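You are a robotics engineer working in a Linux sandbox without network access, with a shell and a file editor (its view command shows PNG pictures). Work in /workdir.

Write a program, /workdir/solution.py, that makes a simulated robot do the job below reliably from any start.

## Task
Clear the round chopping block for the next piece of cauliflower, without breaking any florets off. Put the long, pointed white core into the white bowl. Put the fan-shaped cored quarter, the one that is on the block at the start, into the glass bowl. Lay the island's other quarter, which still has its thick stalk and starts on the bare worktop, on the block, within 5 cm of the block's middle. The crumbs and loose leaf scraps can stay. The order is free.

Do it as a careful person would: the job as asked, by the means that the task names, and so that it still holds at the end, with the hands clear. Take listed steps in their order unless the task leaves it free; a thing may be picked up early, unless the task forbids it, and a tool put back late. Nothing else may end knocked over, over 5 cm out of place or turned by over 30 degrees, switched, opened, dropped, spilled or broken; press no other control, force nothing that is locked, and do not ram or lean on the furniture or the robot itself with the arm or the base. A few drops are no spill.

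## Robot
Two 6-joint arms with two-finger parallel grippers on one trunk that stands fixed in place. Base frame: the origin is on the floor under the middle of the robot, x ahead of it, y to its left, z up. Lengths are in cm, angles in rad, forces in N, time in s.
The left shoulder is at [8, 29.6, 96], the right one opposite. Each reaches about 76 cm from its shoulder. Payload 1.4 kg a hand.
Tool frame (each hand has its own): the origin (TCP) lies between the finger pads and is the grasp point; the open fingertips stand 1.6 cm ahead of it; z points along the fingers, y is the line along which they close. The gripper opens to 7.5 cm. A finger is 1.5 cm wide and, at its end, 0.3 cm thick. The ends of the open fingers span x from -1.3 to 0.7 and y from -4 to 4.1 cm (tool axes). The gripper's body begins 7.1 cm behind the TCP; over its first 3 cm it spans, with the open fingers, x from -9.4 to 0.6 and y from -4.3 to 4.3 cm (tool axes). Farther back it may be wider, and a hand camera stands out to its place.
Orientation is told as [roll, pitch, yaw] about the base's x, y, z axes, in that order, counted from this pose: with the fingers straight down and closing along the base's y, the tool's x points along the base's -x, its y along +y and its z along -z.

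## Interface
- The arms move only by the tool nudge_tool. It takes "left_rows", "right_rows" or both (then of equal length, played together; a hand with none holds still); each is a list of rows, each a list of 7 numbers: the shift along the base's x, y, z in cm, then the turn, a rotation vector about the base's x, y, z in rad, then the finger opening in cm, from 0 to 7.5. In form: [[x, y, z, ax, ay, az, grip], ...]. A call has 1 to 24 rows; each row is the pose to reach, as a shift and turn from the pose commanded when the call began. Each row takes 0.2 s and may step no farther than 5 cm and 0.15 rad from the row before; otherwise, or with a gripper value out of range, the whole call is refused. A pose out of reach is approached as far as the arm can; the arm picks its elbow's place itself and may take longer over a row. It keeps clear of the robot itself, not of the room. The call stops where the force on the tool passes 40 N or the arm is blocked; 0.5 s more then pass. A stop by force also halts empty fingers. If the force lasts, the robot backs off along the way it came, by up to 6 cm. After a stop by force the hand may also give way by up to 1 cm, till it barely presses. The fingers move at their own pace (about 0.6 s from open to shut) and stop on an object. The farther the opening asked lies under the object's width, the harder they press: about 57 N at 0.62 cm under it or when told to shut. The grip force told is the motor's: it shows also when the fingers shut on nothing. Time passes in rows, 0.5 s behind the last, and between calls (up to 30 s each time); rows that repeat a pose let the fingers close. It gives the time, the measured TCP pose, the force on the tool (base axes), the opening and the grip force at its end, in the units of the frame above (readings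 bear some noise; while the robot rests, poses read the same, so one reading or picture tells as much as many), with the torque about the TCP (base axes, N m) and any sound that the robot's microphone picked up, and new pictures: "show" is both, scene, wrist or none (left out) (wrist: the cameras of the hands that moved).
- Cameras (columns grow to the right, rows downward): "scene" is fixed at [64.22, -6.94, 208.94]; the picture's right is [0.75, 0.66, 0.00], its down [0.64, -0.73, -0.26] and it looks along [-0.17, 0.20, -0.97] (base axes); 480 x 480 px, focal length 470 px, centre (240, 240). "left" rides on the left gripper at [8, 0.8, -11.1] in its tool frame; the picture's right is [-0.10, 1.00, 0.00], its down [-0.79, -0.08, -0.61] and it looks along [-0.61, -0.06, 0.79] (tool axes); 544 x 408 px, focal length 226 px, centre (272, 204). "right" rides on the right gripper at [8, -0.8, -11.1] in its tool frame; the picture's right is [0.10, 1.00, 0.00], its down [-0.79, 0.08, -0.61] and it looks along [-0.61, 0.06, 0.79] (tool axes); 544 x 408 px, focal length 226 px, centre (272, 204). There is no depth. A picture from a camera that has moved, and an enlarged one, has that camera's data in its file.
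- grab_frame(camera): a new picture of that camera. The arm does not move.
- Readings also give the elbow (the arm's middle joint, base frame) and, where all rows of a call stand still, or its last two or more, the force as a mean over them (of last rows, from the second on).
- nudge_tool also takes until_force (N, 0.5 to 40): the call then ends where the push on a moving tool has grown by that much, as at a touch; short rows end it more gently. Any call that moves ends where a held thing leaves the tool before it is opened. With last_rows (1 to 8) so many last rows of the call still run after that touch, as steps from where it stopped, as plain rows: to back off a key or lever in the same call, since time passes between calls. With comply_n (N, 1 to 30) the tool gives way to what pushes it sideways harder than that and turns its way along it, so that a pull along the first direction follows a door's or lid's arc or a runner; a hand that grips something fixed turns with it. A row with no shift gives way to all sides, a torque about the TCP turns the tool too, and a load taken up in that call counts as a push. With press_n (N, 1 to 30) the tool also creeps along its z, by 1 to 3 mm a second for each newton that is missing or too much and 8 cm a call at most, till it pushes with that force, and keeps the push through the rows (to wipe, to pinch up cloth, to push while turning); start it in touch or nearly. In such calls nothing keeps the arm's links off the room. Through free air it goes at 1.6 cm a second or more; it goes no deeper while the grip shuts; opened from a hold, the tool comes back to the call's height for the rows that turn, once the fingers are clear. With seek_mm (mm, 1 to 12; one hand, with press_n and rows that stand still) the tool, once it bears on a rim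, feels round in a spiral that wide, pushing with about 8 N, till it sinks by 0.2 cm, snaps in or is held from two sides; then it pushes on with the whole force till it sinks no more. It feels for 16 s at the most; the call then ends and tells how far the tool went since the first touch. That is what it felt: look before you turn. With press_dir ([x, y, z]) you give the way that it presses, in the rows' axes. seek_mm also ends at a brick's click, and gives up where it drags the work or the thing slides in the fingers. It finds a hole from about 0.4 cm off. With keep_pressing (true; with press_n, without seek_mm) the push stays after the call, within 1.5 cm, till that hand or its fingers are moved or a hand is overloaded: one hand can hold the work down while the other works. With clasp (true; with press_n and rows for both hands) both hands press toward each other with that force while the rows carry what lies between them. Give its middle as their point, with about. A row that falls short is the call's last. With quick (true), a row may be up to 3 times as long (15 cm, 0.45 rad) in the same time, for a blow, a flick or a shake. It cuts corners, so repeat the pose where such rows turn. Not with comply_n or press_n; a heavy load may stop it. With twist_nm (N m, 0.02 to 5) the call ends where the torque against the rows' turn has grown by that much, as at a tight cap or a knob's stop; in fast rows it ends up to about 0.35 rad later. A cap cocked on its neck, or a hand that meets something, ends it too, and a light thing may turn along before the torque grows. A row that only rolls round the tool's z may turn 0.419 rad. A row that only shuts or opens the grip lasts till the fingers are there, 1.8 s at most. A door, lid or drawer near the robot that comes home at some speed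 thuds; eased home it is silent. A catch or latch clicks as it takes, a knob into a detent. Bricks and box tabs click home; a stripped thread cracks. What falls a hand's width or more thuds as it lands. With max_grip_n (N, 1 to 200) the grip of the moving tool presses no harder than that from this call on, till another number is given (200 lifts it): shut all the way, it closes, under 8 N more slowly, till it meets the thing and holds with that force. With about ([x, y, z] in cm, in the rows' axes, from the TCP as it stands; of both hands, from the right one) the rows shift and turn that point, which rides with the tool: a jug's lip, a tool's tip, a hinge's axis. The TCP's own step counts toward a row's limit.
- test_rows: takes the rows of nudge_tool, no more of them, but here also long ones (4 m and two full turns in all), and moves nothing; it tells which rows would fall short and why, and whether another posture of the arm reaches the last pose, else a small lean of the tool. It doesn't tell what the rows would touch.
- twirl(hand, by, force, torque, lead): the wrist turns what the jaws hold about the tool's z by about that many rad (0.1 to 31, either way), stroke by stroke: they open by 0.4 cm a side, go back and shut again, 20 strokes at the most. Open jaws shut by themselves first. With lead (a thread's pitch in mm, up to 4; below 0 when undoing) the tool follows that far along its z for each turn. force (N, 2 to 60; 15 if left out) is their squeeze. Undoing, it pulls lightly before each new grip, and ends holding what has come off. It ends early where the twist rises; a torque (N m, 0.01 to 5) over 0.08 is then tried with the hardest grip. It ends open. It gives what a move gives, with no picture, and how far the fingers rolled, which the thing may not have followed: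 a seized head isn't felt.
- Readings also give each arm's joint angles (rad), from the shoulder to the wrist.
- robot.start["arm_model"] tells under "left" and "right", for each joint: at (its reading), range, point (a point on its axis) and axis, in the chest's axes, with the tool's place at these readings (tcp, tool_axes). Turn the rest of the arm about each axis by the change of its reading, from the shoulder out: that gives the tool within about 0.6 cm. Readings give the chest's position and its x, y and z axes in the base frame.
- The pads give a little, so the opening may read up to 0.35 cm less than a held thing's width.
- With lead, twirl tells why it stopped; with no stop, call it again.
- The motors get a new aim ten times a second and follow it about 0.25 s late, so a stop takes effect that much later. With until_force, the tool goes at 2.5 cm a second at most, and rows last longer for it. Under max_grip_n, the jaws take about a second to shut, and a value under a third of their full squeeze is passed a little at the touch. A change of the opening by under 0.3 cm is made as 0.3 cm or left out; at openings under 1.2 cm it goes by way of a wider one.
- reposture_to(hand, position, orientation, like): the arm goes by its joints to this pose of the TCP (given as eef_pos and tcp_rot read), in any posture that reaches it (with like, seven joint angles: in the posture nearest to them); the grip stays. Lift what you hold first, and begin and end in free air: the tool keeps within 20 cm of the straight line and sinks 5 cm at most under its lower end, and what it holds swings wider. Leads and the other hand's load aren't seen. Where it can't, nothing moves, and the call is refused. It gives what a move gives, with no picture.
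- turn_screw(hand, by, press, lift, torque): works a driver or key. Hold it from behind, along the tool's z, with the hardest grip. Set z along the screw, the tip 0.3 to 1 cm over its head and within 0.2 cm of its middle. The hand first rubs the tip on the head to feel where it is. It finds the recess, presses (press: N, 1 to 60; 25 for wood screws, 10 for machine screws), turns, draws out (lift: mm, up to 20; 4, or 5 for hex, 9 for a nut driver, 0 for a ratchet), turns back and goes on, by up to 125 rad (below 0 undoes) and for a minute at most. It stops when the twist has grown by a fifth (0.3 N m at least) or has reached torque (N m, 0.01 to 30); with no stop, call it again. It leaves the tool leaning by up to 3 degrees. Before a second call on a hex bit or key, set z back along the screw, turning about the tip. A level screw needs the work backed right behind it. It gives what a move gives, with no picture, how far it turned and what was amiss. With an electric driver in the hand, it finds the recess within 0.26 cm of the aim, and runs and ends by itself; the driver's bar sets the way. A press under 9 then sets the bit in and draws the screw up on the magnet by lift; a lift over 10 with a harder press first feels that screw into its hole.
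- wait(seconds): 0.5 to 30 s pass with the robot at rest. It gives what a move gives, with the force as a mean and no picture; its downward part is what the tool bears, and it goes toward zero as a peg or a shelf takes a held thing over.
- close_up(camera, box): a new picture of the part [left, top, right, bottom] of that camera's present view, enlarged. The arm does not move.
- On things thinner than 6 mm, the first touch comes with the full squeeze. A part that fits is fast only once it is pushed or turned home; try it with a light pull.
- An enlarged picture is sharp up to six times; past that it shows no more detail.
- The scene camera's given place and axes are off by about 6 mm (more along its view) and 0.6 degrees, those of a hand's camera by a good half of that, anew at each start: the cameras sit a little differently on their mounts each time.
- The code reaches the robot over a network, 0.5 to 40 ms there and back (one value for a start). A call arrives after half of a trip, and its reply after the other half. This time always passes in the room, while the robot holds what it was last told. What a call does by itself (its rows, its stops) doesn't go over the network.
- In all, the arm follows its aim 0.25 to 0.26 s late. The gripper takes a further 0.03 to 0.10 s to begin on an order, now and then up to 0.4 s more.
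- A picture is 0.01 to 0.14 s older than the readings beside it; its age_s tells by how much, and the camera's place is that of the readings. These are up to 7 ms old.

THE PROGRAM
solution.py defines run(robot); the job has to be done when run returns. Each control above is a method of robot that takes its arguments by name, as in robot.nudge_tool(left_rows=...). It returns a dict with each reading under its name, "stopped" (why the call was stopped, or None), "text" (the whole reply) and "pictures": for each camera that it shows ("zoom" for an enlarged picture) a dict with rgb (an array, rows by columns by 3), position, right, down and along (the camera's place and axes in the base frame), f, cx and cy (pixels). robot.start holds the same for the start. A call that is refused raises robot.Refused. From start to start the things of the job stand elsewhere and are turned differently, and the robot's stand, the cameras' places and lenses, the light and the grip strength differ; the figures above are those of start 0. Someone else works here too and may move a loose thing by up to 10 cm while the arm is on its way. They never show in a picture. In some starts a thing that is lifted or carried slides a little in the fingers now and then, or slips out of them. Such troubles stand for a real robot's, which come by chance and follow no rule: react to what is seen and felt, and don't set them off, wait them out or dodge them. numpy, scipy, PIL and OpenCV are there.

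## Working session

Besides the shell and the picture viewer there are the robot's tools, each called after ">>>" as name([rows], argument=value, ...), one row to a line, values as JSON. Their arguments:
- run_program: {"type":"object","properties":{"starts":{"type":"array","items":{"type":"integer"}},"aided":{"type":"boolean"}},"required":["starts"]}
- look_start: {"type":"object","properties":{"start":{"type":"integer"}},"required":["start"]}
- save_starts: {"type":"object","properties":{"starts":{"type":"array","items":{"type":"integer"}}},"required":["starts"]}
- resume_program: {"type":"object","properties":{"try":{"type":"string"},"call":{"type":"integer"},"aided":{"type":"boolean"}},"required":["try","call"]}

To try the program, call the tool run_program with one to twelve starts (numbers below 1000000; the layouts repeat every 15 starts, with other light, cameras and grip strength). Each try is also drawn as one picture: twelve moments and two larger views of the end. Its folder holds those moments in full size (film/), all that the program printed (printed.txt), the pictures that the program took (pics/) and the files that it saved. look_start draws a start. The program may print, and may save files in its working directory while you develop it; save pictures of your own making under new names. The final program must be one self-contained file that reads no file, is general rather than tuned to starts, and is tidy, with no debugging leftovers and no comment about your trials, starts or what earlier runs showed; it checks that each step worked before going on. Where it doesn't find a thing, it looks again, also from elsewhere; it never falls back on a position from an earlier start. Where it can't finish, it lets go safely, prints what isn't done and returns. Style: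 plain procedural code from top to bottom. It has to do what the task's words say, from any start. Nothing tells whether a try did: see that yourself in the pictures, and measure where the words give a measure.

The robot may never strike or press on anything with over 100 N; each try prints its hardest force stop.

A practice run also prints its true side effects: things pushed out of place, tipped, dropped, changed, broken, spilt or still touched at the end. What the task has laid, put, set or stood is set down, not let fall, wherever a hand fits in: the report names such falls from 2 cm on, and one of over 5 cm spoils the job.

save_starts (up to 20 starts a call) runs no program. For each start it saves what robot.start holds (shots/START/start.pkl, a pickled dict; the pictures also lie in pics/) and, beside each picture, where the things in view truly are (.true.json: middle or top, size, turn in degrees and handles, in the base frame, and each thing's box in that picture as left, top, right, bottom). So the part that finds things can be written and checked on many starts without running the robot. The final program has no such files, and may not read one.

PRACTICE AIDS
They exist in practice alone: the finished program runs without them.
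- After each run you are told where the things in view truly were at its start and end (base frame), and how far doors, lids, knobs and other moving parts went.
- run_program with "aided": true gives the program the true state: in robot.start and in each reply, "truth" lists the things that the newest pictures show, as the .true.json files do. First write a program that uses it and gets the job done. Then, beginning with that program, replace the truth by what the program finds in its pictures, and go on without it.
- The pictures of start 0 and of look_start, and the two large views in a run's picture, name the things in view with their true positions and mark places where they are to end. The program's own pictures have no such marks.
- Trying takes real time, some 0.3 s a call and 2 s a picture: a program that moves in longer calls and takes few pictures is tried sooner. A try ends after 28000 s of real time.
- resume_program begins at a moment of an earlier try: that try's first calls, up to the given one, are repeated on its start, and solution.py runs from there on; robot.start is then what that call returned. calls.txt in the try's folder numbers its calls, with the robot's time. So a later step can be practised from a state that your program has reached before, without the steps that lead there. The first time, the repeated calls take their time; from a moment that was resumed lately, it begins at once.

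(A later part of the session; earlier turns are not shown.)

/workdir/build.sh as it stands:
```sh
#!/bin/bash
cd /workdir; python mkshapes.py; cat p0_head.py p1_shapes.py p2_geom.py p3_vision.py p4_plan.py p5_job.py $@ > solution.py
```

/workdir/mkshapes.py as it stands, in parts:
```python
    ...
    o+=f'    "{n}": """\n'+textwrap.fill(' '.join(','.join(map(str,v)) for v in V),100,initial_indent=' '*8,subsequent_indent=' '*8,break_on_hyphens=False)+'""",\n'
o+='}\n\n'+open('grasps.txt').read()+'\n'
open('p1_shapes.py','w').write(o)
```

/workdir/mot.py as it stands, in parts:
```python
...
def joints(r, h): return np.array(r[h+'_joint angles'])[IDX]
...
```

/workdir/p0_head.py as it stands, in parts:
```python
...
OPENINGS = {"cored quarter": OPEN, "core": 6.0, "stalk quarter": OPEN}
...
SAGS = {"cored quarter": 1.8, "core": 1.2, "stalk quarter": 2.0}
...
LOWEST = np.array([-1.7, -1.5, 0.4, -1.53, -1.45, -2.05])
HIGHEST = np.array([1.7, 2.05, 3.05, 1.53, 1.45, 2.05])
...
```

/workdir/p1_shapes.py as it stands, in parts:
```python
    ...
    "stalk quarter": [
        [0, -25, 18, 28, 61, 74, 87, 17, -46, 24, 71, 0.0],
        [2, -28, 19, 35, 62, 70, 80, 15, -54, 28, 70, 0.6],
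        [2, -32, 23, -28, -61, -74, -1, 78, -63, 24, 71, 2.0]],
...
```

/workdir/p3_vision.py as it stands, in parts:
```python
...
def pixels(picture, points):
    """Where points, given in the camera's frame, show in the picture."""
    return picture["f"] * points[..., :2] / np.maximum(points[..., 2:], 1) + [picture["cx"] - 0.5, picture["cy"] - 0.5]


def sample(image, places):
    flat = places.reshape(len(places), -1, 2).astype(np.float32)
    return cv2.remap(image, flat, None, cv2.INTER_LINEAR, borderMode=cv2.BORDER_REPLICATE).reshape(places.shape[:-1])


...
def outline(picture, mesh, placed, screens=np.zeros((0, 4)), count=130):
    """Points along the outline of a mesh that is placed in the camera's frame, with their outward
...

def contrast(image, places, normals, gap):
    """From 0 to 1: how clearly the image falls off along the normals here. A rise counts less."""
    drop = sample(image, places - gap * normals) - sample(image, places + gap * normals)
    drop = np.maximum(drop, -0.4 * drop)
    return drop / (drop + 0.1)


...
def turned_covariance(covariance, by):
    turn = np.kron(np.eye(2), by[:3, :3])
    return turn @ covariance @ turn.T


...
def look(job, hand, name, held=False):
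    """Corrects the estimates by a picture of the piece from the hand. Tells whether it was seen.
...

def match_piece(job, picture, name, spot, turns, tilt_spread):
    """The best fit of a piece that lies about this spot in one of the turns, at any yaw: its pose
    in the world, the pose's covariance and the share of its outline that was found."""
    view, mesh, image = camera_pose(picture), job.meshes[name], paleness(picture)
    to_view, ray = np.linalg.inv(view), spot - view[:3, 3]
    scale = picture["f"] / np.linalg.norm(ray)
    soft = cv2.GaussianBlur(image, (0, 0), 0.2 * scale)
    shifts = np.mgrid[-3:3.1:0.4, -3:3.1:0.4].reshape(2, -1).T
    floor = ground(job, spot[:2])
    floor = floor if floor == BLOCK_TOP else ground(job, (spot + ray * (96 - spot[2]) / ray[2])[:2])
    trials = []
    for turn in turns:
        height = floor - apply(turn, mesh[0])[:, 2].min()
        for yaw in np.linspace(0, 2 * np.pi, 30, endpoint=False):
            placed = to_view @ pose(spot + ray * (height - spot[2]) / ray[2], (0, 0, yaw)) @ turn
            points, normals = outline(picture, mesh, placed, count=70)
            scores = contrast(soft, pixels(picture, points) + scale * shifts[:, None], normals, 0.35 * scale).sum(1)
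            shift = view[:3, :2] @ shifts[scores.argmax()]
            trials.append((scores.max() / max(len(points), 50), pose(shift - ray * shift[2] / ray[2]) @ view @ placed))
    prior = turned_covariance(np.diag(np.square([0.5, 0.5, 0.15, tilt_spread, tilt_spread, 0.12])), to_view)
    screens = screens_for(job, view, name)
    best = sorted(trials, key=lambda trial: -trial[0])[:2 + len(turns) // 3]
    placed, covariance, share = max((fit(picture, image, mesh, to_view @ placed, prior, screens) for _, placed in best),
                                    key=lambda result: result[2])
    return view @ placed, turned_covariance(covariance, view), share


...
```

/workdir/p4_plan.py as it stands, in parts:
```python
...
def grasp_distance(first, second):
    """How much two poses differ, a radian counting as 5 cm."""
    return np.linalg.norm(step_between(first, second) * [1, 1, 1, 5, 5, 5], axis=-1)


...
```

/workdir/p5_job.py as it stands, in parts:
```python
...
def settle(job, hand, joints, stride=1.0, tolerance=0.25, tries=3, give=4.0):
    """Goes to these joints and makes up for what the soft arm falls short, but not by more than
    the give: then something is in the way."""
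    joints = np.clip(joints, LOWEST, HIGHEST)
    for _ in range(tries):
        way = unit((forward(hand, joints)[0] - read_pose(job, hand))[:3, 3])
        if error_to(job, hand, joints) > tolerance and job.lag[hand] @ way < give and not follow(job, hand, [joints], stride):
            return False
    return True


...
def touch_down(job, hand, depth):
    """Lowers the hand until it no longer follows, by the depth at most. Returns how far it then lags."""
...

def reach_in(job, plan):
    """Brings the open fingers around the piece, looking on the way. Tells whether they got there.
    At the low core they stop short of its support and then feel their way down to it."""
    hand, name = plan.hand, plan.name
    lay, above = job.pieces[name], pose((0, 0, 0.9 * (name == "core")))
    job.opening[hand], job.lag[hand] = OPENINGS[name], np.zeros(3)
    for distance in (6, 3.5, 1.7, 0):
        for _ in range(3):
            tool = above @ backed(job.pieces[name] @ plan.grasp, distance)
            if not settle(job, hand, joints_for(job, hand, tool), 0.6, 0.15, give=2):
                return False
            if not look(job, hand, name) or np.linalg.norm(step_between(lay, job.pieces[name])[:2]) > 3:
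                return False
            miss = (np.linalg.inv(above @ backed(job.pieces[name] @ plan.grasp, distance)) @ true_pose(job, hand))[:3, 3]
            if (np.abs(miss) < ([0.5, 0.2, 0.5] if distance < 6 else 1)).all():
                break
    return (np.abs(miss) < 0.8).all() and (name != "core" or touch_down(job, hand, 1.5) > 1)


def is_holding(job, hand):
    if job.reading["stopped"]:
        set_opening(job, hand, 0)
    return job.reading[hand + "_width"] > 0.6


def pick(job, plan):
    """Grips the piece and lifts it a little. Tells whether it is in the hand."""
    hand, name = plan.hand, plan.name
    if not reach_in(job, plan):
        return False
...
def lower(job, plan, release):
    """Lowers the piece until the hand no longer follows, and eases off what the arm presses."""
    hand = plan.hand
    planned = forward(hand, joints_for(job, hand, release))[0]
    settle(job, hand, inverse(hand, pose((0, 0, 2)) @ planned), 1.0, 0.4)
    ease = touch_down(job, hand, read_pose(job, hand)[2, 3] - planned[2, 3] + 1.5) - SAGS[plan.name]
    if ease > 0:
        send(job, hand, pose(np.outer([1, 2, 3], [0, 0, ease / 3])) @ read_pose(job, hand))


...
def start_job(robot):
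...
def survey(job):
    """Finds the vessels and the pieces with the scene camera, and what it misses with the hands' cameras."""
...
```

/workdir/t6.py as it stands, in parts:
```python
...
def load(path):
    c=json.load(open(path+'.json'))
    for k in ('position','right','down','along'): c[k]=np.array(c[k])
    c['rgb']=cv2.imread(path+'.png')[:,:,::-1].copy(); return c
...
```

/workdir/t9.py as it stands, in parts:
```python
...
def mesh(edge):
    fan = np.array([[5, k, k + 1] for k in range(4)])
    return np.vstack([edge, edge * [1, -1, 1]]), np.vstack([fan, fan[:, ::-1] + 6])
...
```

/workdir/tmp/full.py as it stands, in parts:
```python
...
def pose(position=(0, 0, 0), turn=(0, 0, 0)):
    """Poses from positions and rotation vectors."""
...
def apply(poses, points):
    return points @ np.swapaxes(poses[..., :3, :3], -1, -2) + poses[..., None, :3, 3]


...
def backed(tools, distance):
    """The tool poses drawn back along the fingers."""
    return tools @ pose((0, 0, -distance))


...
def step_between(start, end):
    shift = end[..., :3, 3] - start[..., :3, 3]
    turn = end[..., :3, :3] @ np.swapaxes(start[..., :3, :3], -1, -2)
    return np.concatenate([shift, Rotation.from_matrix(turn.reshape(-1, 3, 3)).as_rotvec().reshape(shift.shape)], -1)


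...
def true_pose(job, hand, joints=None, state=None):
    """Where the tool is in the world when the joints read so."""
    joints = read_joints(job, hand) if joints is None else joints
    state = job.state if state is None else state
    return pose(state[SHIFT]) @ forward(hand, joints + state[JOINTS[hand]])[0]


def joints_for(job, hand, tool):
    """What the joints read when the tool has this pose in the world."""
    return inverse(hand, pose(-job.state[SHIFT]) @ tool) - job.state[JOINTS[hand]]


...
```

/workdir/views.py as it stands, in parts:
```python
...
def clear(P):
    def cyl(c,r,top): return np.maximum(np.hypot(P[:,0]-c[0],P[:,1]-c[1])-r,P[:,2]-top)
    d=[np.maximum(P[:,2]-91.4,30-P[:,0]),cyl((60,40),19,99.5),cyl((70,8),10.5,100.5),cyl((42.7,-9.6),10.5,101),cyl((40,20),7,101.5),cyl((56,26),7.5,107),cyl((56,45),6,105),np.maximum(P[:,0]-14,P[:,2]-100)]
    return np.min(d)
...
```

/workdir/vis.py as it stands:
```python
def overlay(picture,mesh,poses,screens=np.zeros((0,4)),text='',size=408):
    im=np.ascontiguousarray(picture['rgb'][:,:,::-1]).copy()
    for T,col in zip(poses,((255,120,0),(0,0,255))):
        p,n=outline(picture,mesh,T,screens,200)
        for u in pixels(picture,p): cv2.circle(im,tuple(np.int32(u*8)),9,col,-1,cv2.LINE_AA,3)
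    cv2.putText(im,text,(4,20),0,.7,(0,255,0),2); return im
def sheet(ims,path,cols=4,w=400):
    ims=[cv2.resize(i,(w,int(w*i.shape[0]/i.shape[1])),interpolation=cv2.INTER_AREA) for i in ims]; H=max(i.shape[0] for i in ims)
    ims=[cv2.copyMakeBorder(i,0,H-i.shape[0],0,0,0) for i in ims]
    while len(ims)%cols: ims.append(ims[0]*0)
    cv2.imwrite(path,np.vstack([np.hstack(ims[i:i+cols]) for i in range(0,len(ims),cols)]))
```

View /workdir/tmp/a.png

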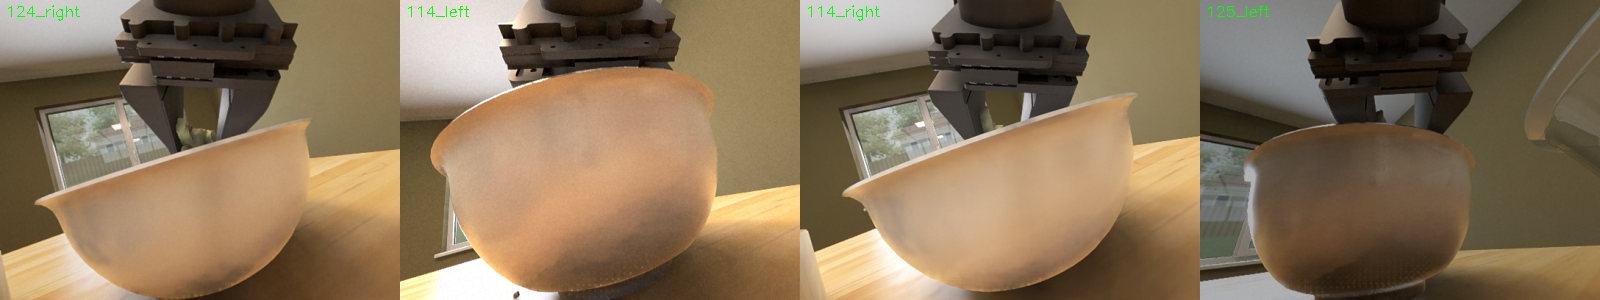

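```bash
cd /workdir && python - <<'E'
import re
def sub(f,a,b):
    s=open(f).read(); assert s.count(a)==1,(f,a,s.count(a)); open(f,'w').write(s.replace(a,b))
sub('grasps.txt','[0, -25, 18, 28, 61, 74,','[1, -24, 19, 28, 61, 74,')
sub('grasps.txt','[2, -28, 19, 35, 62, 70,','[2, -27, 20, 35, 62, 70,')
sub('p5_job.py','''    joints = np.clip(joints, LOWEST, HIGHEST)
''','''    joints = np.r_[joints[:3], np.clip(joints, LOWEST, HIGHEST)[3:]]
''')
sub('p5_job.py','planned[2, 3] + 1.5) - SAGS','planned[2, 3] + 2.5) - SAGS')
s=open('p5_job.py').read()
a=s.index('def reach_in'); b=s.index('def is_holding')
s=s[:a]+'''def reach_in(job, plan):
    """Brings the open fingers around the piece stop by stop, and goes back a stop where they nudge it.
    At the low core they feel the last of their way down to its support. Tells whether they got there."""
    hand, name = plan.hand, plan.name
    lay, above = job.pieces[name], pose((0, 0, 0.9 * (name == "core")))
    job.opening[hand], job.lag[hand] = OPENINGS[name], np.zeros(3)
    stops, stop, tries = (6, 3.5, 1.7, 0), 0, 0
    for _ in range(16):
        before = job.pieces[name]
        tool = above @ backed(before @ plan.grasp, stops[stop])
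        if not (settle(job, hand, joints_for(job, hand, tool), 0.6, 0.15, give=2) and look(job, hand, name)):
            return False
        if np.linalg.norm(step_between(lay, job.pieces[name])[:2]) > 3:
            return False
        tool = above @ backed(job.pieces[name] @ plan.grasp, stops[stop])
        miss = np.abs(np.linalg.inv(tool) @ true_pose(job, hand))[:3, 3]
        near = (miss < ([0.5, 0.2, 0.5] if stop else 1)).all()
        if stop > 1 and not near and grasp_distance(before, job.pieces[name]) > 0.6:
            stop, tries = stop - 1, 0
        elif not near and tries < 2:
            tries += 1
        elif stop + 1 < len(stops):
            stop, tries = stop + 1, 0
        else:
            return (miss < 0.8).all() and (name != "core" or touch_down(job, hand, 1.5) > 1)
    return False


'''+s[b:]
open('p5_job.py','w').write(s)
sub('p3_vision.py','''def match_piece(job''','''def pale_share(picture, image, mesh, placed):
    """The share of the mesh's picture that is paler than what lies around it."""
    points, normals = outline(picture, mesh, placed)
    if len(points) < 25:
        return 0
    around = sample(image, pixels(picture, points) + 0.7 * picture["f"] / placed[2, 3] * normals)
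    return np.mean(sample(image, pixels(picture, apply(placed, 0.8 * mesh[0]))) > np.median(around) + 0.08)


def match_piece(job''')
sub('p3_vision.py','np.mgrid[-3:3.1:0.4, -3:3.1:0.4]','np.mgrid[-4.8:5:0.4, -4.8:5:0.4]')
sub('p3_vision.py','''    return view @ placed, turned_covariance(covariance, view), share
''','''    share *= min(pale_share(picture, image, mesh, placed) / 0.8, 1)
    return view @ placed, turned_covariance(covariance, view), share
''')
E
./build.sh; cat > t26.py <<'E'
# match every piece on the zooms of old runs (first survey)
from t6 import *
import sys
class R:
    Refused=Exception
    def __init__(s,d):
        s.start=pickle.load(open('shots/0/start.pkl','rb')); fs=sorted(glob.glob(d+'/pics/*.png')); fs=[f for f in fs if '000_' not in f]
        s.scene=load([f for f in fs if 'scene' in f][0][:-4]); s.z=[load(f[:-4]) for f in fs if 'zoom' in f and int(f.split('/')[-1][:3])<16]
    def grab_frame(s,camera): return {'pictures':{camera:s.scene}}
    def close_up(s,camera,box):
        c=s.scene; k=480/(box[2]-box[0]); z=dict(c,f=c['f']*k,cx=(c['cx']-box[0])*k,cy=(c['cy']-box[1])*k)
        z['rgb']=cv2.resize(c['rgb'][box[1]:box[3],box[0]:box[2]],None,fx=k,fy=k,interpolation=cv2.INTER_CUBIC)
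        for y in s.z:
            if np.hypot((z['cx']-240)/z['f']-(y['cx']-240)/y['f'],(z['cy']-240)/z['f']-(y['cy']-240)/y['f'])<.02: z=y
        return {'pictures':{'zoom':z}}
old=solution.match_piece; ops=solution.pale_share; out=[]
def ps(*a): r=ops(*a); out.append(f'(p{r:.2f})'); return r
def mp(job,p,name,spot,turns,t):
    r=old(job,p,name,spot,turns,t); out.append(f'{name[:5]}{len(turns)} {r[2]:.2f} {(r[0][:2,3]-job.places["block"]).round(1)}'); return r
solution.match_piece=mp; solution.pale_share=ps
solution.travel=lambda *a:None; solution.park=lambda *a:None
solution.screens_for=lambda *a:np.zeros((0,4))
for d in sorted(glob.glob('runs/01[79]*')+glob.glob('runs/02*')):
    t=time.time(); job=start_job(R(d)); survey(job); print(d[5:],*out,f'{time.time()-t:.0f}s'); out.clear()
E
python t26.py
```

```text
017_start1 (p1.00) cored1 0.97 [ -3.5 -14.4] (p1.00) core1 0.98 [-3.5  2.9] (p0.98) stalk1 0.99 [-20.1 -21.4] 1s
017_start2 (p1.00) cored1 1.00 [ -3.4 -14.1] (p1.00) core1 1.00 [-3.5  2.8] (p0.99) stalk1 1.00 [-19.7 -21.1] 1s
017_start5 (p1.00) cored1 0.94 [ -3.3 -14.3] (p1.00) core1 0.86 [-3.5  2.8] (p1.00) stalk1 0.96 [-19.7 -21.3] 1s
017_start6 (p0.99) cored1 0.99 [ -3.4 -14.3] (p1.00) core1 1.00 [-3.3  2.8] (p0.99) stalk1 1.00 [-19.8 -21.2] 1s
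019_start18 (p1.00) cored1 0.96 [ -3.4 -14.4] (p1.00) core1 0.93 [-3.4  2.9] (p1.00) stalk1 1.00 [-19.9 -21.2] 1s
019_start21 (p0.99) cored1 0.97 [ -3.8 -14.4] (p1.00) core1 0.93 [-3.7  2.9] (p1.00) stalk1 0.51 [-6.7 29.4] (p0.99) stalk1 0.96 [-20.4 -21.2] 1s
019_start29 (p0.99) cored1 0.99 [ -3.5 -14. ] (p1.00) core1 0.94 [-3.4  3.2] (p0.99) stalk1 0.96 [-20.  -20.7] 1s
019_start34 (p1.00) cored1 0.97 [ -3.7 -14.2] (p1.00) core1 0.95 [-3.6  3. ] (p0.99) stalk1 1.00 [-20.1 -21.1] 1s
020_start20 (p1.00) cored1 0.97 [ -3.7 -14.3] (p0.97) core1 0.73 [-3.7  2. ] (p0.00) core1 0.00 [-6.3 -8.2] (p1.00) core1 0.72 [17.2 24.9] (p0.95) core17 0.81 [-4.   2.8] (p0.08) core17 0.08 [-7.2 -9. ] (p0.28) core17 0.21 [14.2 17.6] (p0.99) stalk1 0.95 [-20.  -21.1] 5s
020_start30 (p1.00) cored1 0.96 [ -3.5 -14.1] (p1.00) core1 0.91 [-3.6  3.1] (p1.00) stalk1 0.94 [-20.1 -20.9] 1s
020_start36 (p1.00) cored1 0.96 [ -3.5 -14.2] (p0.99) core1 0.97 [-3.4  2.8] (p1.00) stalk1 0.99 [-19.9 -21. ] 1s
020_start44 (p1.00) cored1 0.99 [ -3.4 -13.9] (p1.00) core1 0.95 [-3.5  3.1] (p1.00) stalk1 0.68 [-6.7 28.4] (p1.00) stalk1 0.97 [-19.6 -20.8] 1s
```

```bash
cd /workdir && cat > t27.py <<'E'
exec(open('t26.py').read().split('old=solution.match_piece')[0])
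solution.travel=lambda *a:None; solution.park=lambda *a:None
solution.screens_for=lambda *a:np.zeros((0,4))
of=solution.fit; ims=[]
def f(p,im,mesh,e,prior,sc):
    r=of(p,im,mesh,e,prior,sc)
    if len(mesh[0])<150 and len(ims)<2:
        ims.append(overlay(p,mesh,[e,r[0]],text=f'{r[2]:.2f}'))
        if len(ims)==2: ims.append(cv2.cvtColor(np.uint8(np.clip((im-im.min())/np.ptp(im),0,1)*255),cv2.COLOR_GRAY2BGR))
    return r
solution.fit=f
job=start_job(R('runs/020_start20')); survey(job); sheet(ims,'tmp/a.png',3,480)
E
python t27.py
```

```text
(no output)
```

View /workdir/tmp/a.png

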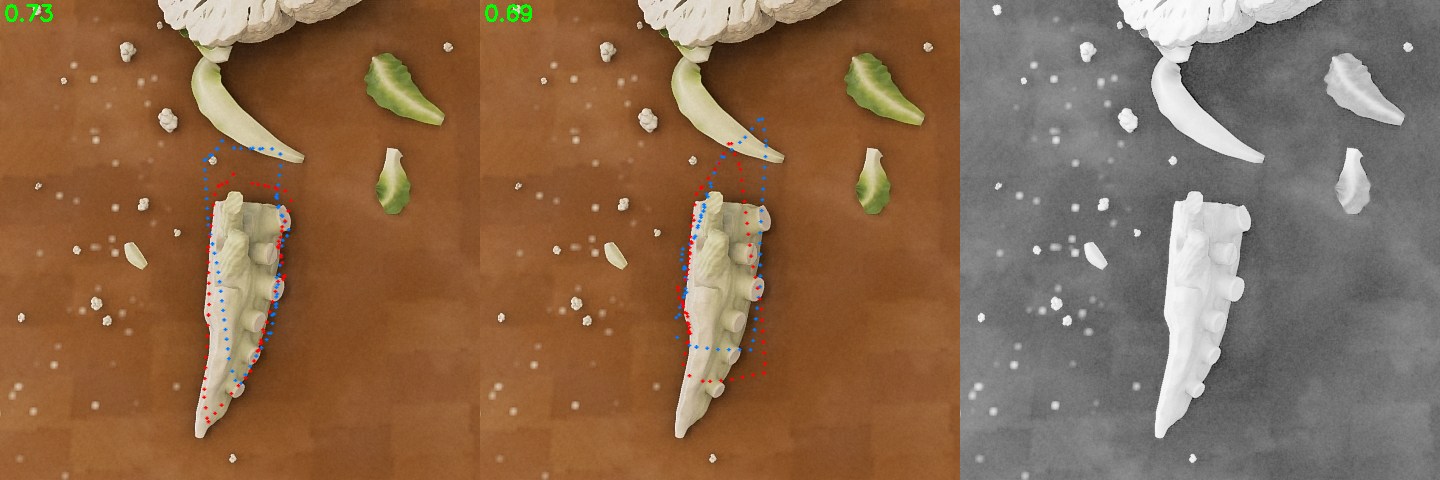

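```bash
cd /workdir && python - <<'E'
def sub(f,a,b):
    s=open(f).read(); assert s.count(a)==1,(f,a,s.count(a)); open(f,'w').write(s.replace(a,b))
sub('p3_vision.py','''def contrast(image, places, normals, gap):
    """From 0 to 1: how clearly the image falls off along the normals here. A rise counts less."""
    drop = sample(image, places - gap * normals) - sample(image, places + gap * normals)
''','''def falloff(image, places, normals, gap):
    return sample(image, places - gap * normals) - sample(image, places + gap * normals)


def contrast(image, places, normals, gap):
    """From 0 to 1: how clearly the image falls off along the normals here. A rise counts less."""
    drop = falloff(image, places, normals, gap)
''')
sub('p3_vision.py','''            scores = contrast(soft, pixels(picture, points) + scale * shifts[:, None], normals, 0.35 * scale).sum(1)
''','''            drops = falloff(soft, pixels(picture, points) + scale * shifts[:, None], normals, 0.45 * scale)
            scores = np.clip(drops, -0.3, 0.5).sum(1)
''')
sub('p3_vision.py','[:2 + len(turns) // 3]','[:3 + len(turns) // 3]')
E
./build.sh; python t26.py
```

```text
017_start1 (p1.00) cored1 0.97 [ -3.5 -14.4] (p1.00) core1 0.98 [-3.5  2.9] (p0.98) stalk1 0.99 [-20.1 -21.4] 1s
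017_start2 (p0.99) cored1 1.00 [ -3.4 -14.2] (p1.00) core1 1.00 [-3.5  2.8] (p0.99) stalk1 1.00 [-19.7 -21.1] 1s
017_start5 (p1.00) cored1 0.94 [ -3.3 -14.3] (p0.99) core1 0.92 [-3.5  2.9] (p1.00) stalk1 0.96 [-19.7 -21.3] 1s
017_start6 (p1.00) cored1 0.99 [ -3.4 -14.3] (p1.00) core1 1.00 [-3.3  2.9] (p0.99) stalk1 1.00 [-19.8 -21.2] 1s
019_start18 (p1.00) cored1 0.96 [ -3.4 -14.4] (p1.00) core1 0.92 [-3.4  2.9] (p1.00) stalk1 1.00 [-19.9 -21.2] 1s
019_start21 (p1.00) cored1 0.98 [ -3.8 -14.4] (p1.00) core1 0.93 [-3.7  2.9] (p1.00) stalk1 0.51 [-6.7 29.4] (p0.99) stalk1 0.96 [-20.4 -21.2] 1s
019_start29 (p0.99) cored1 1.00 [ -3.5 -14. ] (p1.00) core1 0.94 [-3.4  3.2] (p0.99) stalk1 0.96 [-20.  -20.7] 1s
019_start34 (p1.00) cored1 0.97 [ -3.7 -14.2] (p1.00) core1 0.95 [-3.6  3. ] (p0.99) stalk1 1.00 [-20.1 -21.1] 1s
020_start20 (p1.00) cored1 0.97 [ -3.7 -14.3] (p1.00) core1 0.96 [-3.6  2.8] (p0.99) stalk1 0.94 [-20.  -21.1] 1s
020_start30 (p1.00) cored1 0.96 [ -3.5 -14.1] (p1.00) core1 0.92 [-3.6  3.1] (p1.00) stalk1 0.95 [-20.1 -20.9] 1s
020_start36 (p1.00) cored1 0.96 [ -3.5 -14.2] (p0.99) core1 0.97 [-3.4  2.8] (p1.00) stalk1 0.99 [-19.9 -21. ] 1s
020_start44 (p1.00) cored1 0.99 [ -3.4 -13.9] (p1.00) core1 0.95 [-3.5  3.1] (p1.00) stalk1 0.68 [-6.7 28.4] (p1.00) stalk1 0.97 [-19.6 -20.8] 1s
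```

```bash
cd /workdir
./build.sh dbg.py; python -c "import solution"
```

```text
(no output)
```

>>> run_program(starts=[45,48,49,50,51,55,56,59], aided=true)

```text
start 45: the program ran to its end; ended at 187 s after 147 calls; force stops 0; side effects: none; picture: runs/021_start45/film.png
truly, at the start (base frame, cm): cauliflower core middle [61.2, 49.8, 102.0], turned 90.0 degrees; white bowl middle [75.0, 13.0, 95.9], turned 90.0 degrees; cored cauliflower quarter middle [60.4, 31.8, 105.4], turned 90.0 degrees; glass bowl middle [49.2, -2.5, 96.1], turned 74.0 degrees; cauliflower quarter middle [45.0, 23.9, 98.4], turned -90.0 degrees; chopping block top [65.0, 45.0, 99.2], turned 90.0 degrees; cauliflower floret middle [42.3, 26.0, 94.0], turned -90.0 degrees; cauliflower floret middle [42.2, 22.4, 94.4], turned -90.0 degrees; cauliflower floret middle [42.8, 21.0, 96.5], turned -90.0 degrees; cauliflower floret middle [44.6, 29.4, 95.1], turned -90.0 degrees; cauliflower floret middle [47.3, 26.4, 93.9], turned -90.0 degrees; cauliflower floret middle [47.8, 22.6, 94.2], turned -90.0 degrees; cauliflower floret middle [47.6, 21.4, 96.4], turned -90.0 degrees; cauliflower leaf middle [47.7, 20.2, 96.7], turned -90.0 degrees; green leaf scrap middle [53.8, 37.9, 99.7], turned 90.0 degrees; small leaf scrap middle [54.2, 42.6, 99.5], turned 90.0 degrees
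truly, at the end (base frame, cm): cauliflower core middle [72.5, 13.4, 93.3], turned 81.0 degrees; white bowl middle [75.0, 12.9, 95.9], turned 89.0 degrees; cored cauliflower quarter middle [49.8, -0.4, 98.8], turned 20.0 degrees; glass bowl middle [49.4, -2.5, 96.1], turned 72.0 degrees; cauliflower quarter middle [64.4, 45.5, 106.2], turned -126.0 degrees; chopping block top [65.0, 45.0, 99.2], turned 90.0 degrees; cauliflower crumb middle [51.7, 35.6, 99.4], turned 90.0 degrees; small leaf scrap middle [54.2, 42.6, 99.5], turned 90.0 degrees; green leaf scrap middle [53.8, 37.9, 99.7], turned 90.0 degrees; cauliflower floret middle [61.2, 44.6, 103.8], turned -126.0 degrees; cauliflower floret middle [61.9, 46.1, 101.8], turned -126.0 degrees; cauliflower leaf middle [64.6, 40.9, 104.4], turned -126.0 degrees; pale leaf rib middle [61.8, 39.3, 99.8], turned 90.0 degrees; cauliflower crumb middle [61.2, 56.4, 99.3], turned 90.0 degrees; cauliflower floret middle [65.3, 42.0, 104.2], turned -126.0 degrees
truly, parts that move: west island top drawer slides from 0 (shut) to 420 (open) mm: 0 at the start, 0 to 0 on the way, 0 at the end

start 48: the program ran to its end; ended at 195 s after 161 calls; force stops 0; side effects: none; picture: runs/021_start48/film.png
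truly, at the start (base frame, cm): cauliflower core middle [56.2, 44.8, 102.0], turned 90.0 degrees; white bowl middle [70.0, 8.0, 95.9], turned 90.0 degrees; cored cauliflower quarter middle [55.4, 26.8, 105.4], turned 90.0 degrees; glass bowl middle [45.2, 1.5, 96.1], turned -86.0 degrees; cauliflower quarter middle [40.0, 18.9, 98.4], turned -90.0 degrees; chopping block top [60.0, 40.0, 99.2], turned 90.0 degrees; small leaf scrap middle [49.2, 37.6, 99.5], turned 90.0 degrees; cauliflower floret middle [39.6, 24.4, 95.1], turned -90.0 degrees; green leaf scrap middle [48.8, 32.9, 99.7], turned 90.0 degrees; cauliflower floret middle [37.3, 21.0, 94.0], turned -90.0 degrees; cauliflower floret middle [42.3, 21.4, 93.9], turned -90.0 degrees; cauliflower floret middle [37.2, 17.4, 94.4], turned -90.0 degrees; cauliflower floret middle [52.5, 28.6, 104.6], turned 90.0 degrees; cauliflower floret middle [37.8, 16.0, 96.5], turned -90.0 degrees; cauliflower floret middle [42.8, 17.6, 94.2], turned -90.0 degrees; cauliflower floret middle [53.5, 27.0, 102.0], turned 90.0 degrees
truly, at the end (base frame, cm): cauliflower core middle [67.8, 8.1, 93.2], turned 90.0 degrees; white bowl middle [70.0, 8.0, 95.9], turned 90.0 degrees; cored cauliflower quarter middle [44.0, 3.3, 98.9], turned 65.0 degrees; glass bowl middle [45.2, 1.5, 96.1], turned -87.0 degrees; cauliflower quarter middle [59.3, 40.6, 106.2], turned -56.0 degrees; small leaf scrap middle [49.2, 37.6, 99.5], turned 90.0 degrees; green leaf scrap middle [48.8, 32.9, 99.7], turned 90.0 degrees; cauliflower floret middle [55.9, 44.9, 102.9], turned -56.0 degrees; cauliflower floret middle [55.9, 40.9, 101.8], turned -56.0 degrees; cauliflower crumb middle [56.2, 51.4, 99.3], turned 90.0 degrees; cauliflower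 floret middle [57.9, 37.8, 102.2], turned -56.0 degrees; cauliflower floret middle [59.1, 37.0, 104.3], turned -56.0 degrees; cauliflower floret middle [59.8, 44.0, 101.7], turned -56.0 degrees; pale leaf rib middle [56.8, 34.3, 99.8], turned 90.0 degrees; cauliflower crumb middle [58.4, 37.1, 99.4], turned 90.0 degrees; cauliflower floret middle [62.4, 41.1, 102.0], turned -56.0 degrees
truly, parts that move: west island top drawer slides from 0 (shut) to 420 (open) mm: 0 at the start, 0 to 0 on the way, 0 at the end

start 49: the program ran to its end; ended at 208 s after 178 calls; force stops 0; side effects: none; picture: runs/021_start49/film.png
truly, at the start (base frame, cm): cauliflower core middle [56.2, 44.8, 102.0], turned 90.0 degrees; white bowl middle [70.0, 8.0, 95.9], turned 90.0 degrees; cored cauliflower quarter middle [55.4, 26.8, 105.4], turned 90.0 degrees; glass bowl middle [42.6, -3.2, 96.1], turned -48.0 degrees; cauliflower quarter middle [40.0, 18.9, 98.4], turned -90.0 degrees; chopping block top [60.0, 40.0, 99.2], turned 90.0 degrees; small leaf scrap middle [49.2, 37.6, 99.5], turned 90.0 degrees; cauliflower floret middle [39.6, 24.4, 95.1], turned -90.0 degrees; green leaf scrap middle [48.8, 32.9, 99.7], turned 90.0 degrees; cauliflower floret middle [37.3, 21.0, 94.0], turned -90.0 degrees; cauliflower floret middle [42.3, 21.4, 93.9], turned -90.0 degrees; cauliflower floret middle [37.2, 17.4, 94.4], turned -90.0 degrees; cauliflower floret middle [52.5, 28.6, 104.6], turned 90.0 degrees; cauliflower floret middle [37.8, 16.0, 96.5], turned -90.0 degrees; cauliflower floret middle [42.8, 17.6, 94.2], turned -90.0 degrees; cauliflower floret middle [53.5, 27.0, 102.0], turned 90.0 degrees
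truly, at the end (base frame, cm): cauliflower core middle [68.4, 6.2, 93.3], turned 120.0 degrees; white bowl middle [69.9, 7.8, 95.9], turned 88.0 degrees; cored cauliflower quarter middle [42.8, -1.0, 98.7], turned 29.0 degrees; glass bowl middle [42.7, -3.1, 96.1], turned -50.0 degrees; cauliflower quarter middle [59.9, 41.1, 106.2], turned -102.0 degrees; small leaf scrap middle [49.2, 37.6, 99.5], turned 90.0 degrees; green leaf scrap middle [48.8, 32.9, 99.7], turned 90.0 degrees; cauliflower floret middle [57.2, 38.8, 104.1], turned -102.0 degrees; cauliflower floret middle [57.1, 40.3, 102.1], turned -102.0 degrees; cauliflower crumb middle [56.2, 51.4, 99.3], turned 90.0 degrees; cauliflower floret middle [57.9, 43.8, 101.7], turned -102.0 degrees; pale leaf rib middle [56.8, 34.3, 99.8], turned 90.0 degrees; cauliflower crumb middle [58.4, 37.1, 99.4], turned 90.0 degrees; cauliflower floret middle [60.8, 46.6, 103.1], turned -102.0 degrees; cauliflower floret middle [62.1, 38.1, 104.2], turned -102.0 degrees; cauliflower leaf middle [61.9, 36.9, 104.5], turned -102.0 degrees
truly, parts that move: west island top drawer slides from 0 (shut) to 420 (open) mm: 0 at the start, 0 to 0 on the way, 0 at the end

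start 50: the program ran to its end; ended at 183 s after 147 calls; force stops 0; side effects: none; picture: runs/021_start50/film.png
truly, at the start (base frame, cm): cauliflower core middle [56.2, 4.8, 102.0], turned 90.0 degrees; white bowl middle [70.0, -32.0, 95.9], turned 90.0 degrees; cored cauliflower quarter middle [55.4, -13.2, 105.4], turned 90.0 degrees; glass bowl middle [45.5, -51.4, 96.1], turned -13.0 degrees; cauliflower quarter middle [40.0, -21.1, 98.4], turned -90.0 degrees; chopping block top [60.0, 0.0, 99.2], turned 90.0 degrees; cauliflower floret middle [37.8, -24.0, 96.5], turned -90.0 degrees; cauliflower leaf middle [42.7, -24.8, 96.7], turned -90.0 degrees; cauliflower floret middle [37.2, -22.6, 94.4], turned -90.0 degrees; cauliflower floret middle [42.6, -23.6, 96.4], turned -90.0 degrees; cauliflower floret middle [42.8, -22.4, 94.2], turned -90.0 degrees; cauliflower floret middle [37.3, -19.0, 94.0], turned -90.0 degrees; cauliflower floret middle [42.3, -18.6, 93.9], turned -90.0 degrees; cauliflower floret middle [39.6, -15.6, 95.1], turned -90.0 degrees; east island top drawer middle [55.2, 25.0, 76.2], slid to 0.0 (shut 0.0, open 42.0); sheet pan middle [66.4, 32.8, 92.6], turned 72.0 degrees
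truly, at the end (base frame, cm): cauliflower core middle [68.8, -33.1, 94.8], turned 20.0 degrees; white bowl middle [70.0, -32.0, 95.9], turned 90.0 degrees; cored cauliflower quarter middle [45.0, -50.5, 98.1], turned 46.0 degrees; glass bowl middle [45.8, -51.5, 96.1], turned -13.0 degrees; cauliflower quarter middle [60.3, 0.2, 106.2], turned -79.0 degrees; chopping block top [60.0, 0.0, 99.2], turned 90.0 degrees; cauliflower floret middle [44.1, -47.2, 97.1], turned 46.0 degrees; cauliflower floret middle [43.4, -56.0, 97.7], turned 46.0 degrees; cauliflower floret middle [42.2, -52.9, 95.4], turned 46.0 degrees; cauliflower floret middle [43.6, -49.2, 94.7], turned 46.0 degrees; cauliflower floret middle [46.1, -55.4, 95.6], turned 46.0 degrees; cauliflower floret middle [48.6, -49.5, 95.8], turned 46.0 degrees; cauliflower floret middle [48.7, -52.2, 94.9], turned 46.0 degrees; cauliflower leaf middle [50.8, -50.0, 94.7], turned 46.0 degrees
truly, parts that move: east island top drawer slides from 0 (shut) to 420 (open) mm: 0 at the start, 0 to 0 on the way, 0 at the end; west island top drawer slides from 0 (shut) to 420 (open) mm: 0 at the start, 0 to 0 on the way, 0 at the end

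start 51: the program ran to its end; ended at 206 s after 162 calls; force stops 0; side effects: none; picture: runs/021_start51/film.png
truly, at the start (base frame, cm): cauliflower core middle [61.2, 29.8, 102.0], turned 90.0 degrees; white bowl middle [75.0, -7.0, 95.9], turned 90.0 degrees; cored cauliflower quarter middle [60.4, 11.8, 105.4], turned 90.0 degrees; glass bowl middle [51.6, -14.5, 96.1], turned 7.0 degrees; cauliflower quarter middle [45.0, 3.9, 98.4], turned -90.0 degrees; chopping block top [65.0, 25.0, 99.2], turned 90.0 degrees; cauliflower floret middle [44.6, 9.4, 95.1], turned -90.0 degrees; small leaf scrap middle [54.2, 22.6, 99.5], turned 90.0 degrees; cauliflower floret middle [42.3, 6.0, 94.0], turned -90.0 degrees; green leaf scrap middle [53.8, 17.9, 99.7], turned 90.0 degrees; cauliflower floret middle [47.3, 6.4, 93.9], turned -90.0 degrees; cauliflower floret middle [42.2, 2.4, 94.4], turned -90.0 degrees; cauliflower floret middle [47.8, 2.6, 94.2], turned -90.0 degrees; cauliflower floret middle [42.8, 1.0, 96.5], turned -90.0 degrees; cauliflower floret middle [47.6, 1.4, 96.4], turned -90.0 degrees; cauliflower floret middle [57.5, 13.6, 104.6], turned 90.0 degrees
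truly, at the end (base frame, cm): cauliflower core middle [73.4, -5.7, 93.2], turned 52.0 degrees; white bowl middle [75.0, -7.0, 95.9], turned 90.0 degrees; cored cauliflower quarter middle [50.3, -15.4, 98.1], turned 127.0 degrees; glass bowl middle [51.6, -14.5, 96.1], turned 7.0 degrees; cauliflower quarter middle [65.2, 25.0, 106.2], turned -78.0 degrees; chopping block top [65.0, 25.0, 99.2], turned 90.0 degrees; small leaf scrap middle [54.2, 22.6, 99.5], turned 90.0 degrees; cauliflower floret middle [47.0, -15.7, 97.2], turned 127.0 degrees; cauliflower crumb middle [61.2, 36.4, 99.3], turned 90.0 degrees; green leaf scrap middle [53.8, 17.9, 99.7], turned 90.0 degrees; cauliflower floret middle [48.9, -16.5, 94.7], turned 127.0 degrees; cauliflower floret middle [52.2, -18.5, 95.4], turned 127.0 degrees
truly, parts that move: west island top drawer slides from 0 (shut) to 420 (open) mm: 0 at the start, 0 to 0 on the way, 0 at the end

start 55: the program ran to its end; ended at 202 s after 168 calls; force stops 0; side effects: none; picture: runs/021_start55/film.png
truly, at the start (base frame, cm): cauliflower core middle [56.2, 44.8, 102.0], turned 90.0 degrees; white bowl middle [70.0, 8.0, 95.9], turned 90.0 degrees; cored cauliflower quarter middle [55.4, 26.8, 105.4], turned 90.0 degrees; glass bowl middle [44.2, -1.8, 96.1], turned 57.0 degrees; cauliflower quarter middle [40.0, 18.9, 98.4], turned -90.0 degrees; chopping block top [60.0, 40.0, 99.2], turned 90.0 degrees; small leaf scrap middle [49.2, 37.6, 99.5], turned 90.0 degrees; cauliflower floret middle [39.6, 24.4, 95.1], turned -90.0 degrees; green leaf scrap middle [48.8, 32.9, 99.7], turned 90.0 degrees; cauliflower floret middle [37.3, 21.0, 94.0], turned -90.0 degrees; cauliflower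 floret middle [42.3, 21.4, 93.9], turned -90.0 degrees; cauliflower floret middle [37.2, 17.4, 94.4], turned -90.0 degrees; cauliflower floret middle [52.5, 28.6, 104.6], turned 90.0 degrees; cauliflower floret middle [37.8, 16.0, 96.5], turned -90.0 degrees; cauliflower floret middle [42.8, 17.6, 94.2], turned -90.0 degrees; cauliflower floret middle [53.5, 27.0, 102.0], turned 90.0 degrees
truly, at the end (base frame, cm): cauliflower core middle [70.4, 7.1, 95.8], turned -169.0 degrees; white bowl middle [70.0, 8.0, 95.9], turned 90.0 degrees; cored cauliflower quarter middle [42.7, -1.1, 98.3], turned 62.0 degrees; glass bowl middle [44.2, -1.8, 96.1], turned 57.0 degrees; cauliflower quarter middle [59.6, 40.6, 106.2], turned -87.0 degrees; small leaf scrap middle [49.2, 37.6, 99.5], turned 90.0 degrees; green leaf scrap middle [48.8, 32.9, 99.7], turned 90.0 degrees; cauliflower floret middle [56.8, 42.6, 101.7], turned -87.0 degrees; cauliflower floret middle [56.9, 38.9, 102.2], turned -87.0 degrees; cauliflower floret middle [57.6, 37.6, 104.3], turned -87.0 degrees; cauliflower crumb middle [56.2, 51.4, 99.3], turned 90.0 degrees; cauliflower floret middle [58.9, 46.0, 102.9], turned -87.0 degrees; pale leaf rib middle [56.8, 34.3, 99.8], turned 90.0 degrees; cauliflower crumb middle [58.4, 37.1, 99.4], turned 90.0 degrees; cauliflower floret middle [61.8, 43.2, 101.7], turned -87.0 degrees; cauliflower floret middle [62.4, 38.2, 104.2], turned -87.0 degrees
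truly, parts that move: west island top drawer slides from 0 (shut) to 420 (open) mm: 0 at the start, 0 to 0 on the way, 0 at the end

start 56: the program ran to its end; ended at 192 s after 153 calls; force stops 0; side effects: none; picture: runs/021_start56/film.png
truly, at the start (base frame, cm): cauliflower core middle [61.2, 49.8, 102.0], turned 90.0 degrees; white bowl middle [75.0, 13.0, 95.9], turned 90.0 degrees; cored cauliflower quarter middle [60.4, 31.8, 105.4], turned 90.0 degrees; glass bowl middle [48.4, -4.8, 96.1], turned 93.0 degrees; cauliflower quarter middle [45.0, 23.9, 98.4], turned -90.0 degrees; chopping block top [65.0, 45.0, 99.2], turned 90.0 degrees; cauliflower floret middle [44.6, 29.4, 95.1], turned -90.0 degrees; cauliflower floret middle [42.3, 26.0, 94.0], turned -90.0 degrees; cauliflower floret middle [42.2, 22.4, 94.4], turned -90.0 degrees; cauliflower floret middle [47.3, 26.4, 93.9], turned -90.0 degrees; cauliflower floret middle [42.8, 21.0, 96.5], turned -90.0 degrees; cauliflower floret middle [47.8, 22.6, 94.2], turned -90.0 degrees; cauliflower floret middle [47.6, 21.4, 96.4], turned -90.0 degrees; green leaf scrap middle [53.8, 37.9, 99.7], turned 90.0 degrees; cauliflower leaf middle [47.7, 20.2, 96.7], turned -90.0 degrees; small leaf scrap middle [54.2, 42.6, 99.5], turned 90.0 degrees
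truly, at the end (base frame, cm): cauliflower core middle [74.9, 13.3, 95.7], turned 100.0 degrees; white bowl middle [75.0, 13.0, 95.9], turned 90.0 degrees; cored cauliflower quarter middle [47.9, -3.2, 98.2], turned 25.0 degrees; glass bowl middle [48.4, -4.8, 96.1], turned 93.0 degrees; cauliflower quarter middle [65.1, 45.3, 106.2], turned -99.0 degrees; chopping block top [65.0, 45.0, 99.2], turned 90.0 degrees; small leaf scrap middle [54.2, 42.6, 99.5], turned 90.0 degrees; green leaf scrap middle [53.8, 37.9, 99.7], turned 90.0 degrees; cauliflower floret middle [62.5, 42.8, 104.3], turned -99.0 degrees; cauliflower floret middle [62.1, 44.2, 102.2], turned -99.0 degrees; cauliflower floret middle [62.8, 47.8, 101.8], turned -99.0 degrees; pale leaf rib middle [61.8, 39.3, 99.8], turned 90.0 degrees; cauliflower crumb middle [61.2, 56.4, 99.3], turned 90.0 degrees; cauliflower floret middle [44.4, -7.7, 97.5], turned 25.0 degrees
truly, parts that move: west island top drawer slides from 0 (shut) to 420 (open) mm: 0 at the start, 0 to 0 on the way, 0 at the end

start 59: the program ran to its end; ended at 293 s after 216 calls; force stops 0; side effects: core was dropped, not set down; cauliflower core was let fall 7 cm into its place; picture: runs/021_start59/film.png
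truly, at the start (base frame, cm): cauliflower core middle [56.2, 14.8, 102.0], turned 90.0 degrees; white bowl middle [70.0, -22.0, 95.9], turned 90.0 degrees; cored cauliflower quarter middle [55.4, -3.2, 105.4], turned 90.0 degrees; glass bowl middle [45.0, -33.2, 96.1], turned 158.0 degrees; cauliflower quarter middle [40.0, -11.1, 98.4], turned -90.0 degrees; chopping block top [60.0, 10.0, 99.2], turned 90.0 degrees; small leaf scrap middle [49.2, 7.6, 99.5], turned 90.0 degrees; green leaf scrap middle [48.8, 2.9, 99.7], turned 90.0 degrees; round chopping block middle [60.0, 10.1, 95.3], turned 90.0 degrees; cauliflower floret middle [37.8, -14.0, 96.5], turned -90.0 degrees; east island top drawer middle [55.2, 35.0, 76.2], slid to 0.0 (shut 0.0, open 42.0); pale leaf rib middle [56.8, 4.3, 99.8], turned 90.0 degrees; cauliflower leaf middle [42.7, -14.8, 96.7], turned -90.0 degrees; cauliflower floret middle [39.6, -5.6, 95.1], turned -90.0 degrees; cauliflower floret middle [52.5, -1.4, 104.6], turned 90.0 degrees; cauliflower floret middle [37.2, -12.6, 94.4], turned -90.0 degrees
truly, at the end (base frame, cm): cauliflower core middle [71.2, -24.1, 93.3], turned -146.0 degrees; white bowl middle [70.0, -22.0, 95.9], turned 88.0 degrees; cored cauliflower quarter middle [43.8, -32.2, 98.5], turned 57.0 degrees; glass bowl middle [45.3, -33.3, 96.1], turned 156.0 degrees; cauliflower quarter middle [59.9, 10.3, 106.2], turned -80.0 degrees; chopping block top [60.0, 10.0, 99.2], turned 90.0 degrees; cauliflower floret middle [43.1, -37.8, 97.2], turned 57.0 degrees; cauliflower floret middle [41.1, -34.6, 95.7], turned 57.0 degrees; cauliflower floret middle [42.3, -29.1, 98.3], turned 57.0 degrees; cauliflower floret middle [41.8, -30.7, 95.5], turned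 57.0 degrees; cauliflower floret middle [45.4, -36.3, 95.0], turned 57.0 degrees; cauliflower floret middle [46.9, -30.2, 96.1], turned 57.0 degrees; cauliflower floret middle [47.3, -32.6, 94.7], turned 57.0 degrees; cauliflower crumb middle [56.2, 21.4, 99.3], turned 90.0 degrees
truly, parts that move: east island top drawer slides from 0 (shut) to 420 (open) mm: 0 at the start, 0 to 0 on the way, 0 at the end
```

```bash
cd /workdir && sed -E 's/ +/ /g; s/ dq \[[^]]*\]//; s/step \[[^]]*\] //; s/\[ /[/g' runs/021_start59/log.txt | awk '/^survey/{n++} n>=2&&!/^plan stalk/{print} /^plan stalk/{exit}' | cut -c1-140; for d in runs/021*; do echo $d $(grep -cE "^pick.*False" $d/log.txt) $(grep -E "touched" $d/log.txt | sed -E 's/ +/ /g'| cut -c1-70) $(grep -E "grip 0" $d/log.txt | cut -d' ' -f5) $(grep lowered $d/log.txt | sed -n 2p | cut -c1-45); done
```

```text
survey c57 ['core', 'stalk quarter'] {'cored quarter'}
plan core left 13.1/12.2 g[-10 -12 9] z[0.46 -0.14 -0.88] y[0.89 0.01 0.46] rel z 102.3 tilt 96
 look#16 c59 0.98/1 2d miss [-0.75 0.66 -9.84] [-3. -2. 1.] w7.5 lag [0.1 0.1 0.2] T[56.2, 14.8, 102.0] y90 t0
plan core left 13.2/13.8 g[-10 -10 10] z[0.44 -0.29 -0.85] y[0.89 0.01 0.46] rel z 103.0 tilt 96
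 look#17 c63 0.92/1 1d miss [-0.4 0.41 -6.93] [-0. -1. 0.] w6.0 lag [-0.2 0. 0.4] T[56.2, 14.8, 102.0] y90 t0
 look#18 c66 0.93/1 0d miss [-0.11 0.47 -4.45] [-0. -0. -0.] w6.0 lag [0. -0. -0.6] T[56.2, 14.8, 102.0] y90 t0
 look#19 c69 0.97/1 0d miss [-0.1 0.43 -2.54] [0. -0. -0.] w6.0 lag [0. -0.2 -0.8] T[56.2, 14.8, 102.0] y90 t0
 look#20 c71 0.92/1 0d miss [-0.11 0.46 -0.85] [0. -0. 0.] w6.0 lag [0. -0.3 -0.8] T[56.2, 14.8, 102.0] y90 t0
 touched c75 lag 2.2 over plan [0.38 -0. 0.18] F [0.7, -0.3, 9.5]
 grip 0 c76 w3.29 F21.2 dz 0.0
pick c79 True
 vessels c85 scene block [60.7 10.6] 1.9 glass [46. -33.2] 2.9 white [70.6 -22.1] 1.8
 lowered c98 off [-0.1 0.1 -1.5] com [64.8 -19. 101.5] F [-5.9, 4.2, 0.7]
 est [62.6 -18.9 100. ] T[63.3, -18.4, 100.6] y-140 t91
placed c99 [64.8 -19. 101.5]
 grip 6.0 c100 w6.0 F0.2 dz 0.2
 vessels c108 scene block [60.7 10.3] 2.2 glass [46. -33.2] 2.9 white [70.6 -21.8] 2.0
 match#21 stalk quarter 1 0.97 [40.6 -10.8 94.8] tilt 1 T[40.0, -11.1, 98.4] y-90 t0
survey c109 ['stalk quarter'] {'core', 'cored quarter'}
runs/021_start45 0 touched c73 lag 2.3 over plan [0.57 0.18 0.16] F [6.6, 2.4, 9.6] w6.52 w3.6 w7.06 lowered c95 off [ 0.3 -0. -2.2] com [75.3 1
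runs/021_start48 0 touched c90 lag 2.7 over plan [ 0.43 0.21 -0.07] F [-0.8, -0.3, 9.5] w6.58 w3.29 w6.24 lowered c107 off [ 0.4 -0.3 -1.5] com [70.5
runs/021_start49 0 touched c76 lag 2.9 over plan [0.73 0.37 0.1 ] F [3.4, 0.5, 10.3] w6.55 w3.2 w6.95 lowered c95 off [ 0.5 -0.1 -2. ] com [71.4
runs/021_start50 0 touched c74 lag 2.4 over plan [0.48 0.52 0.17] F [4.8, 0.1, 5.9] w6.99 w3.42 w7.0 lowered c93 off [ 0.3 -0.1 -1.4] com [ 70.8
runs/021_start51 0 touched c88 lag 2.2 over plan [ 0.3 -0.06 0.06] F [2.7, -1.1, 6.3] w6.97 w3.24 w6.94 lowered c109 off [ 0.4 -0.2 -1.4] com [71.
runs/021_start55 0 touched c77 lag 2.5 over plan [0.54 0.19 0.13] F [1.9, 1.1, 8.8] w6.54 w3.33 w6.65 lowered c95 off [-0.1 -0. -0.5] com [70.1
runs/021_start56 0 touched c81 lag 2.2 over plan [ 0.33 0.21 -0.11] F [3.6, 0.6, 8.3] w6.89 w3.57 w7.07 lowered c103 off [ 0.5 -0.1 -1.9] com [74.9
runs/021_start59 1 touched c75 lag 2.2 over plan [ 0.38 -0. 0.18] F [0.7, -0.3, 9.5] w6.68 w3.29 w7.04 lowered c98 off [-0.1 0.1 -1.5] com [ 64.8
```

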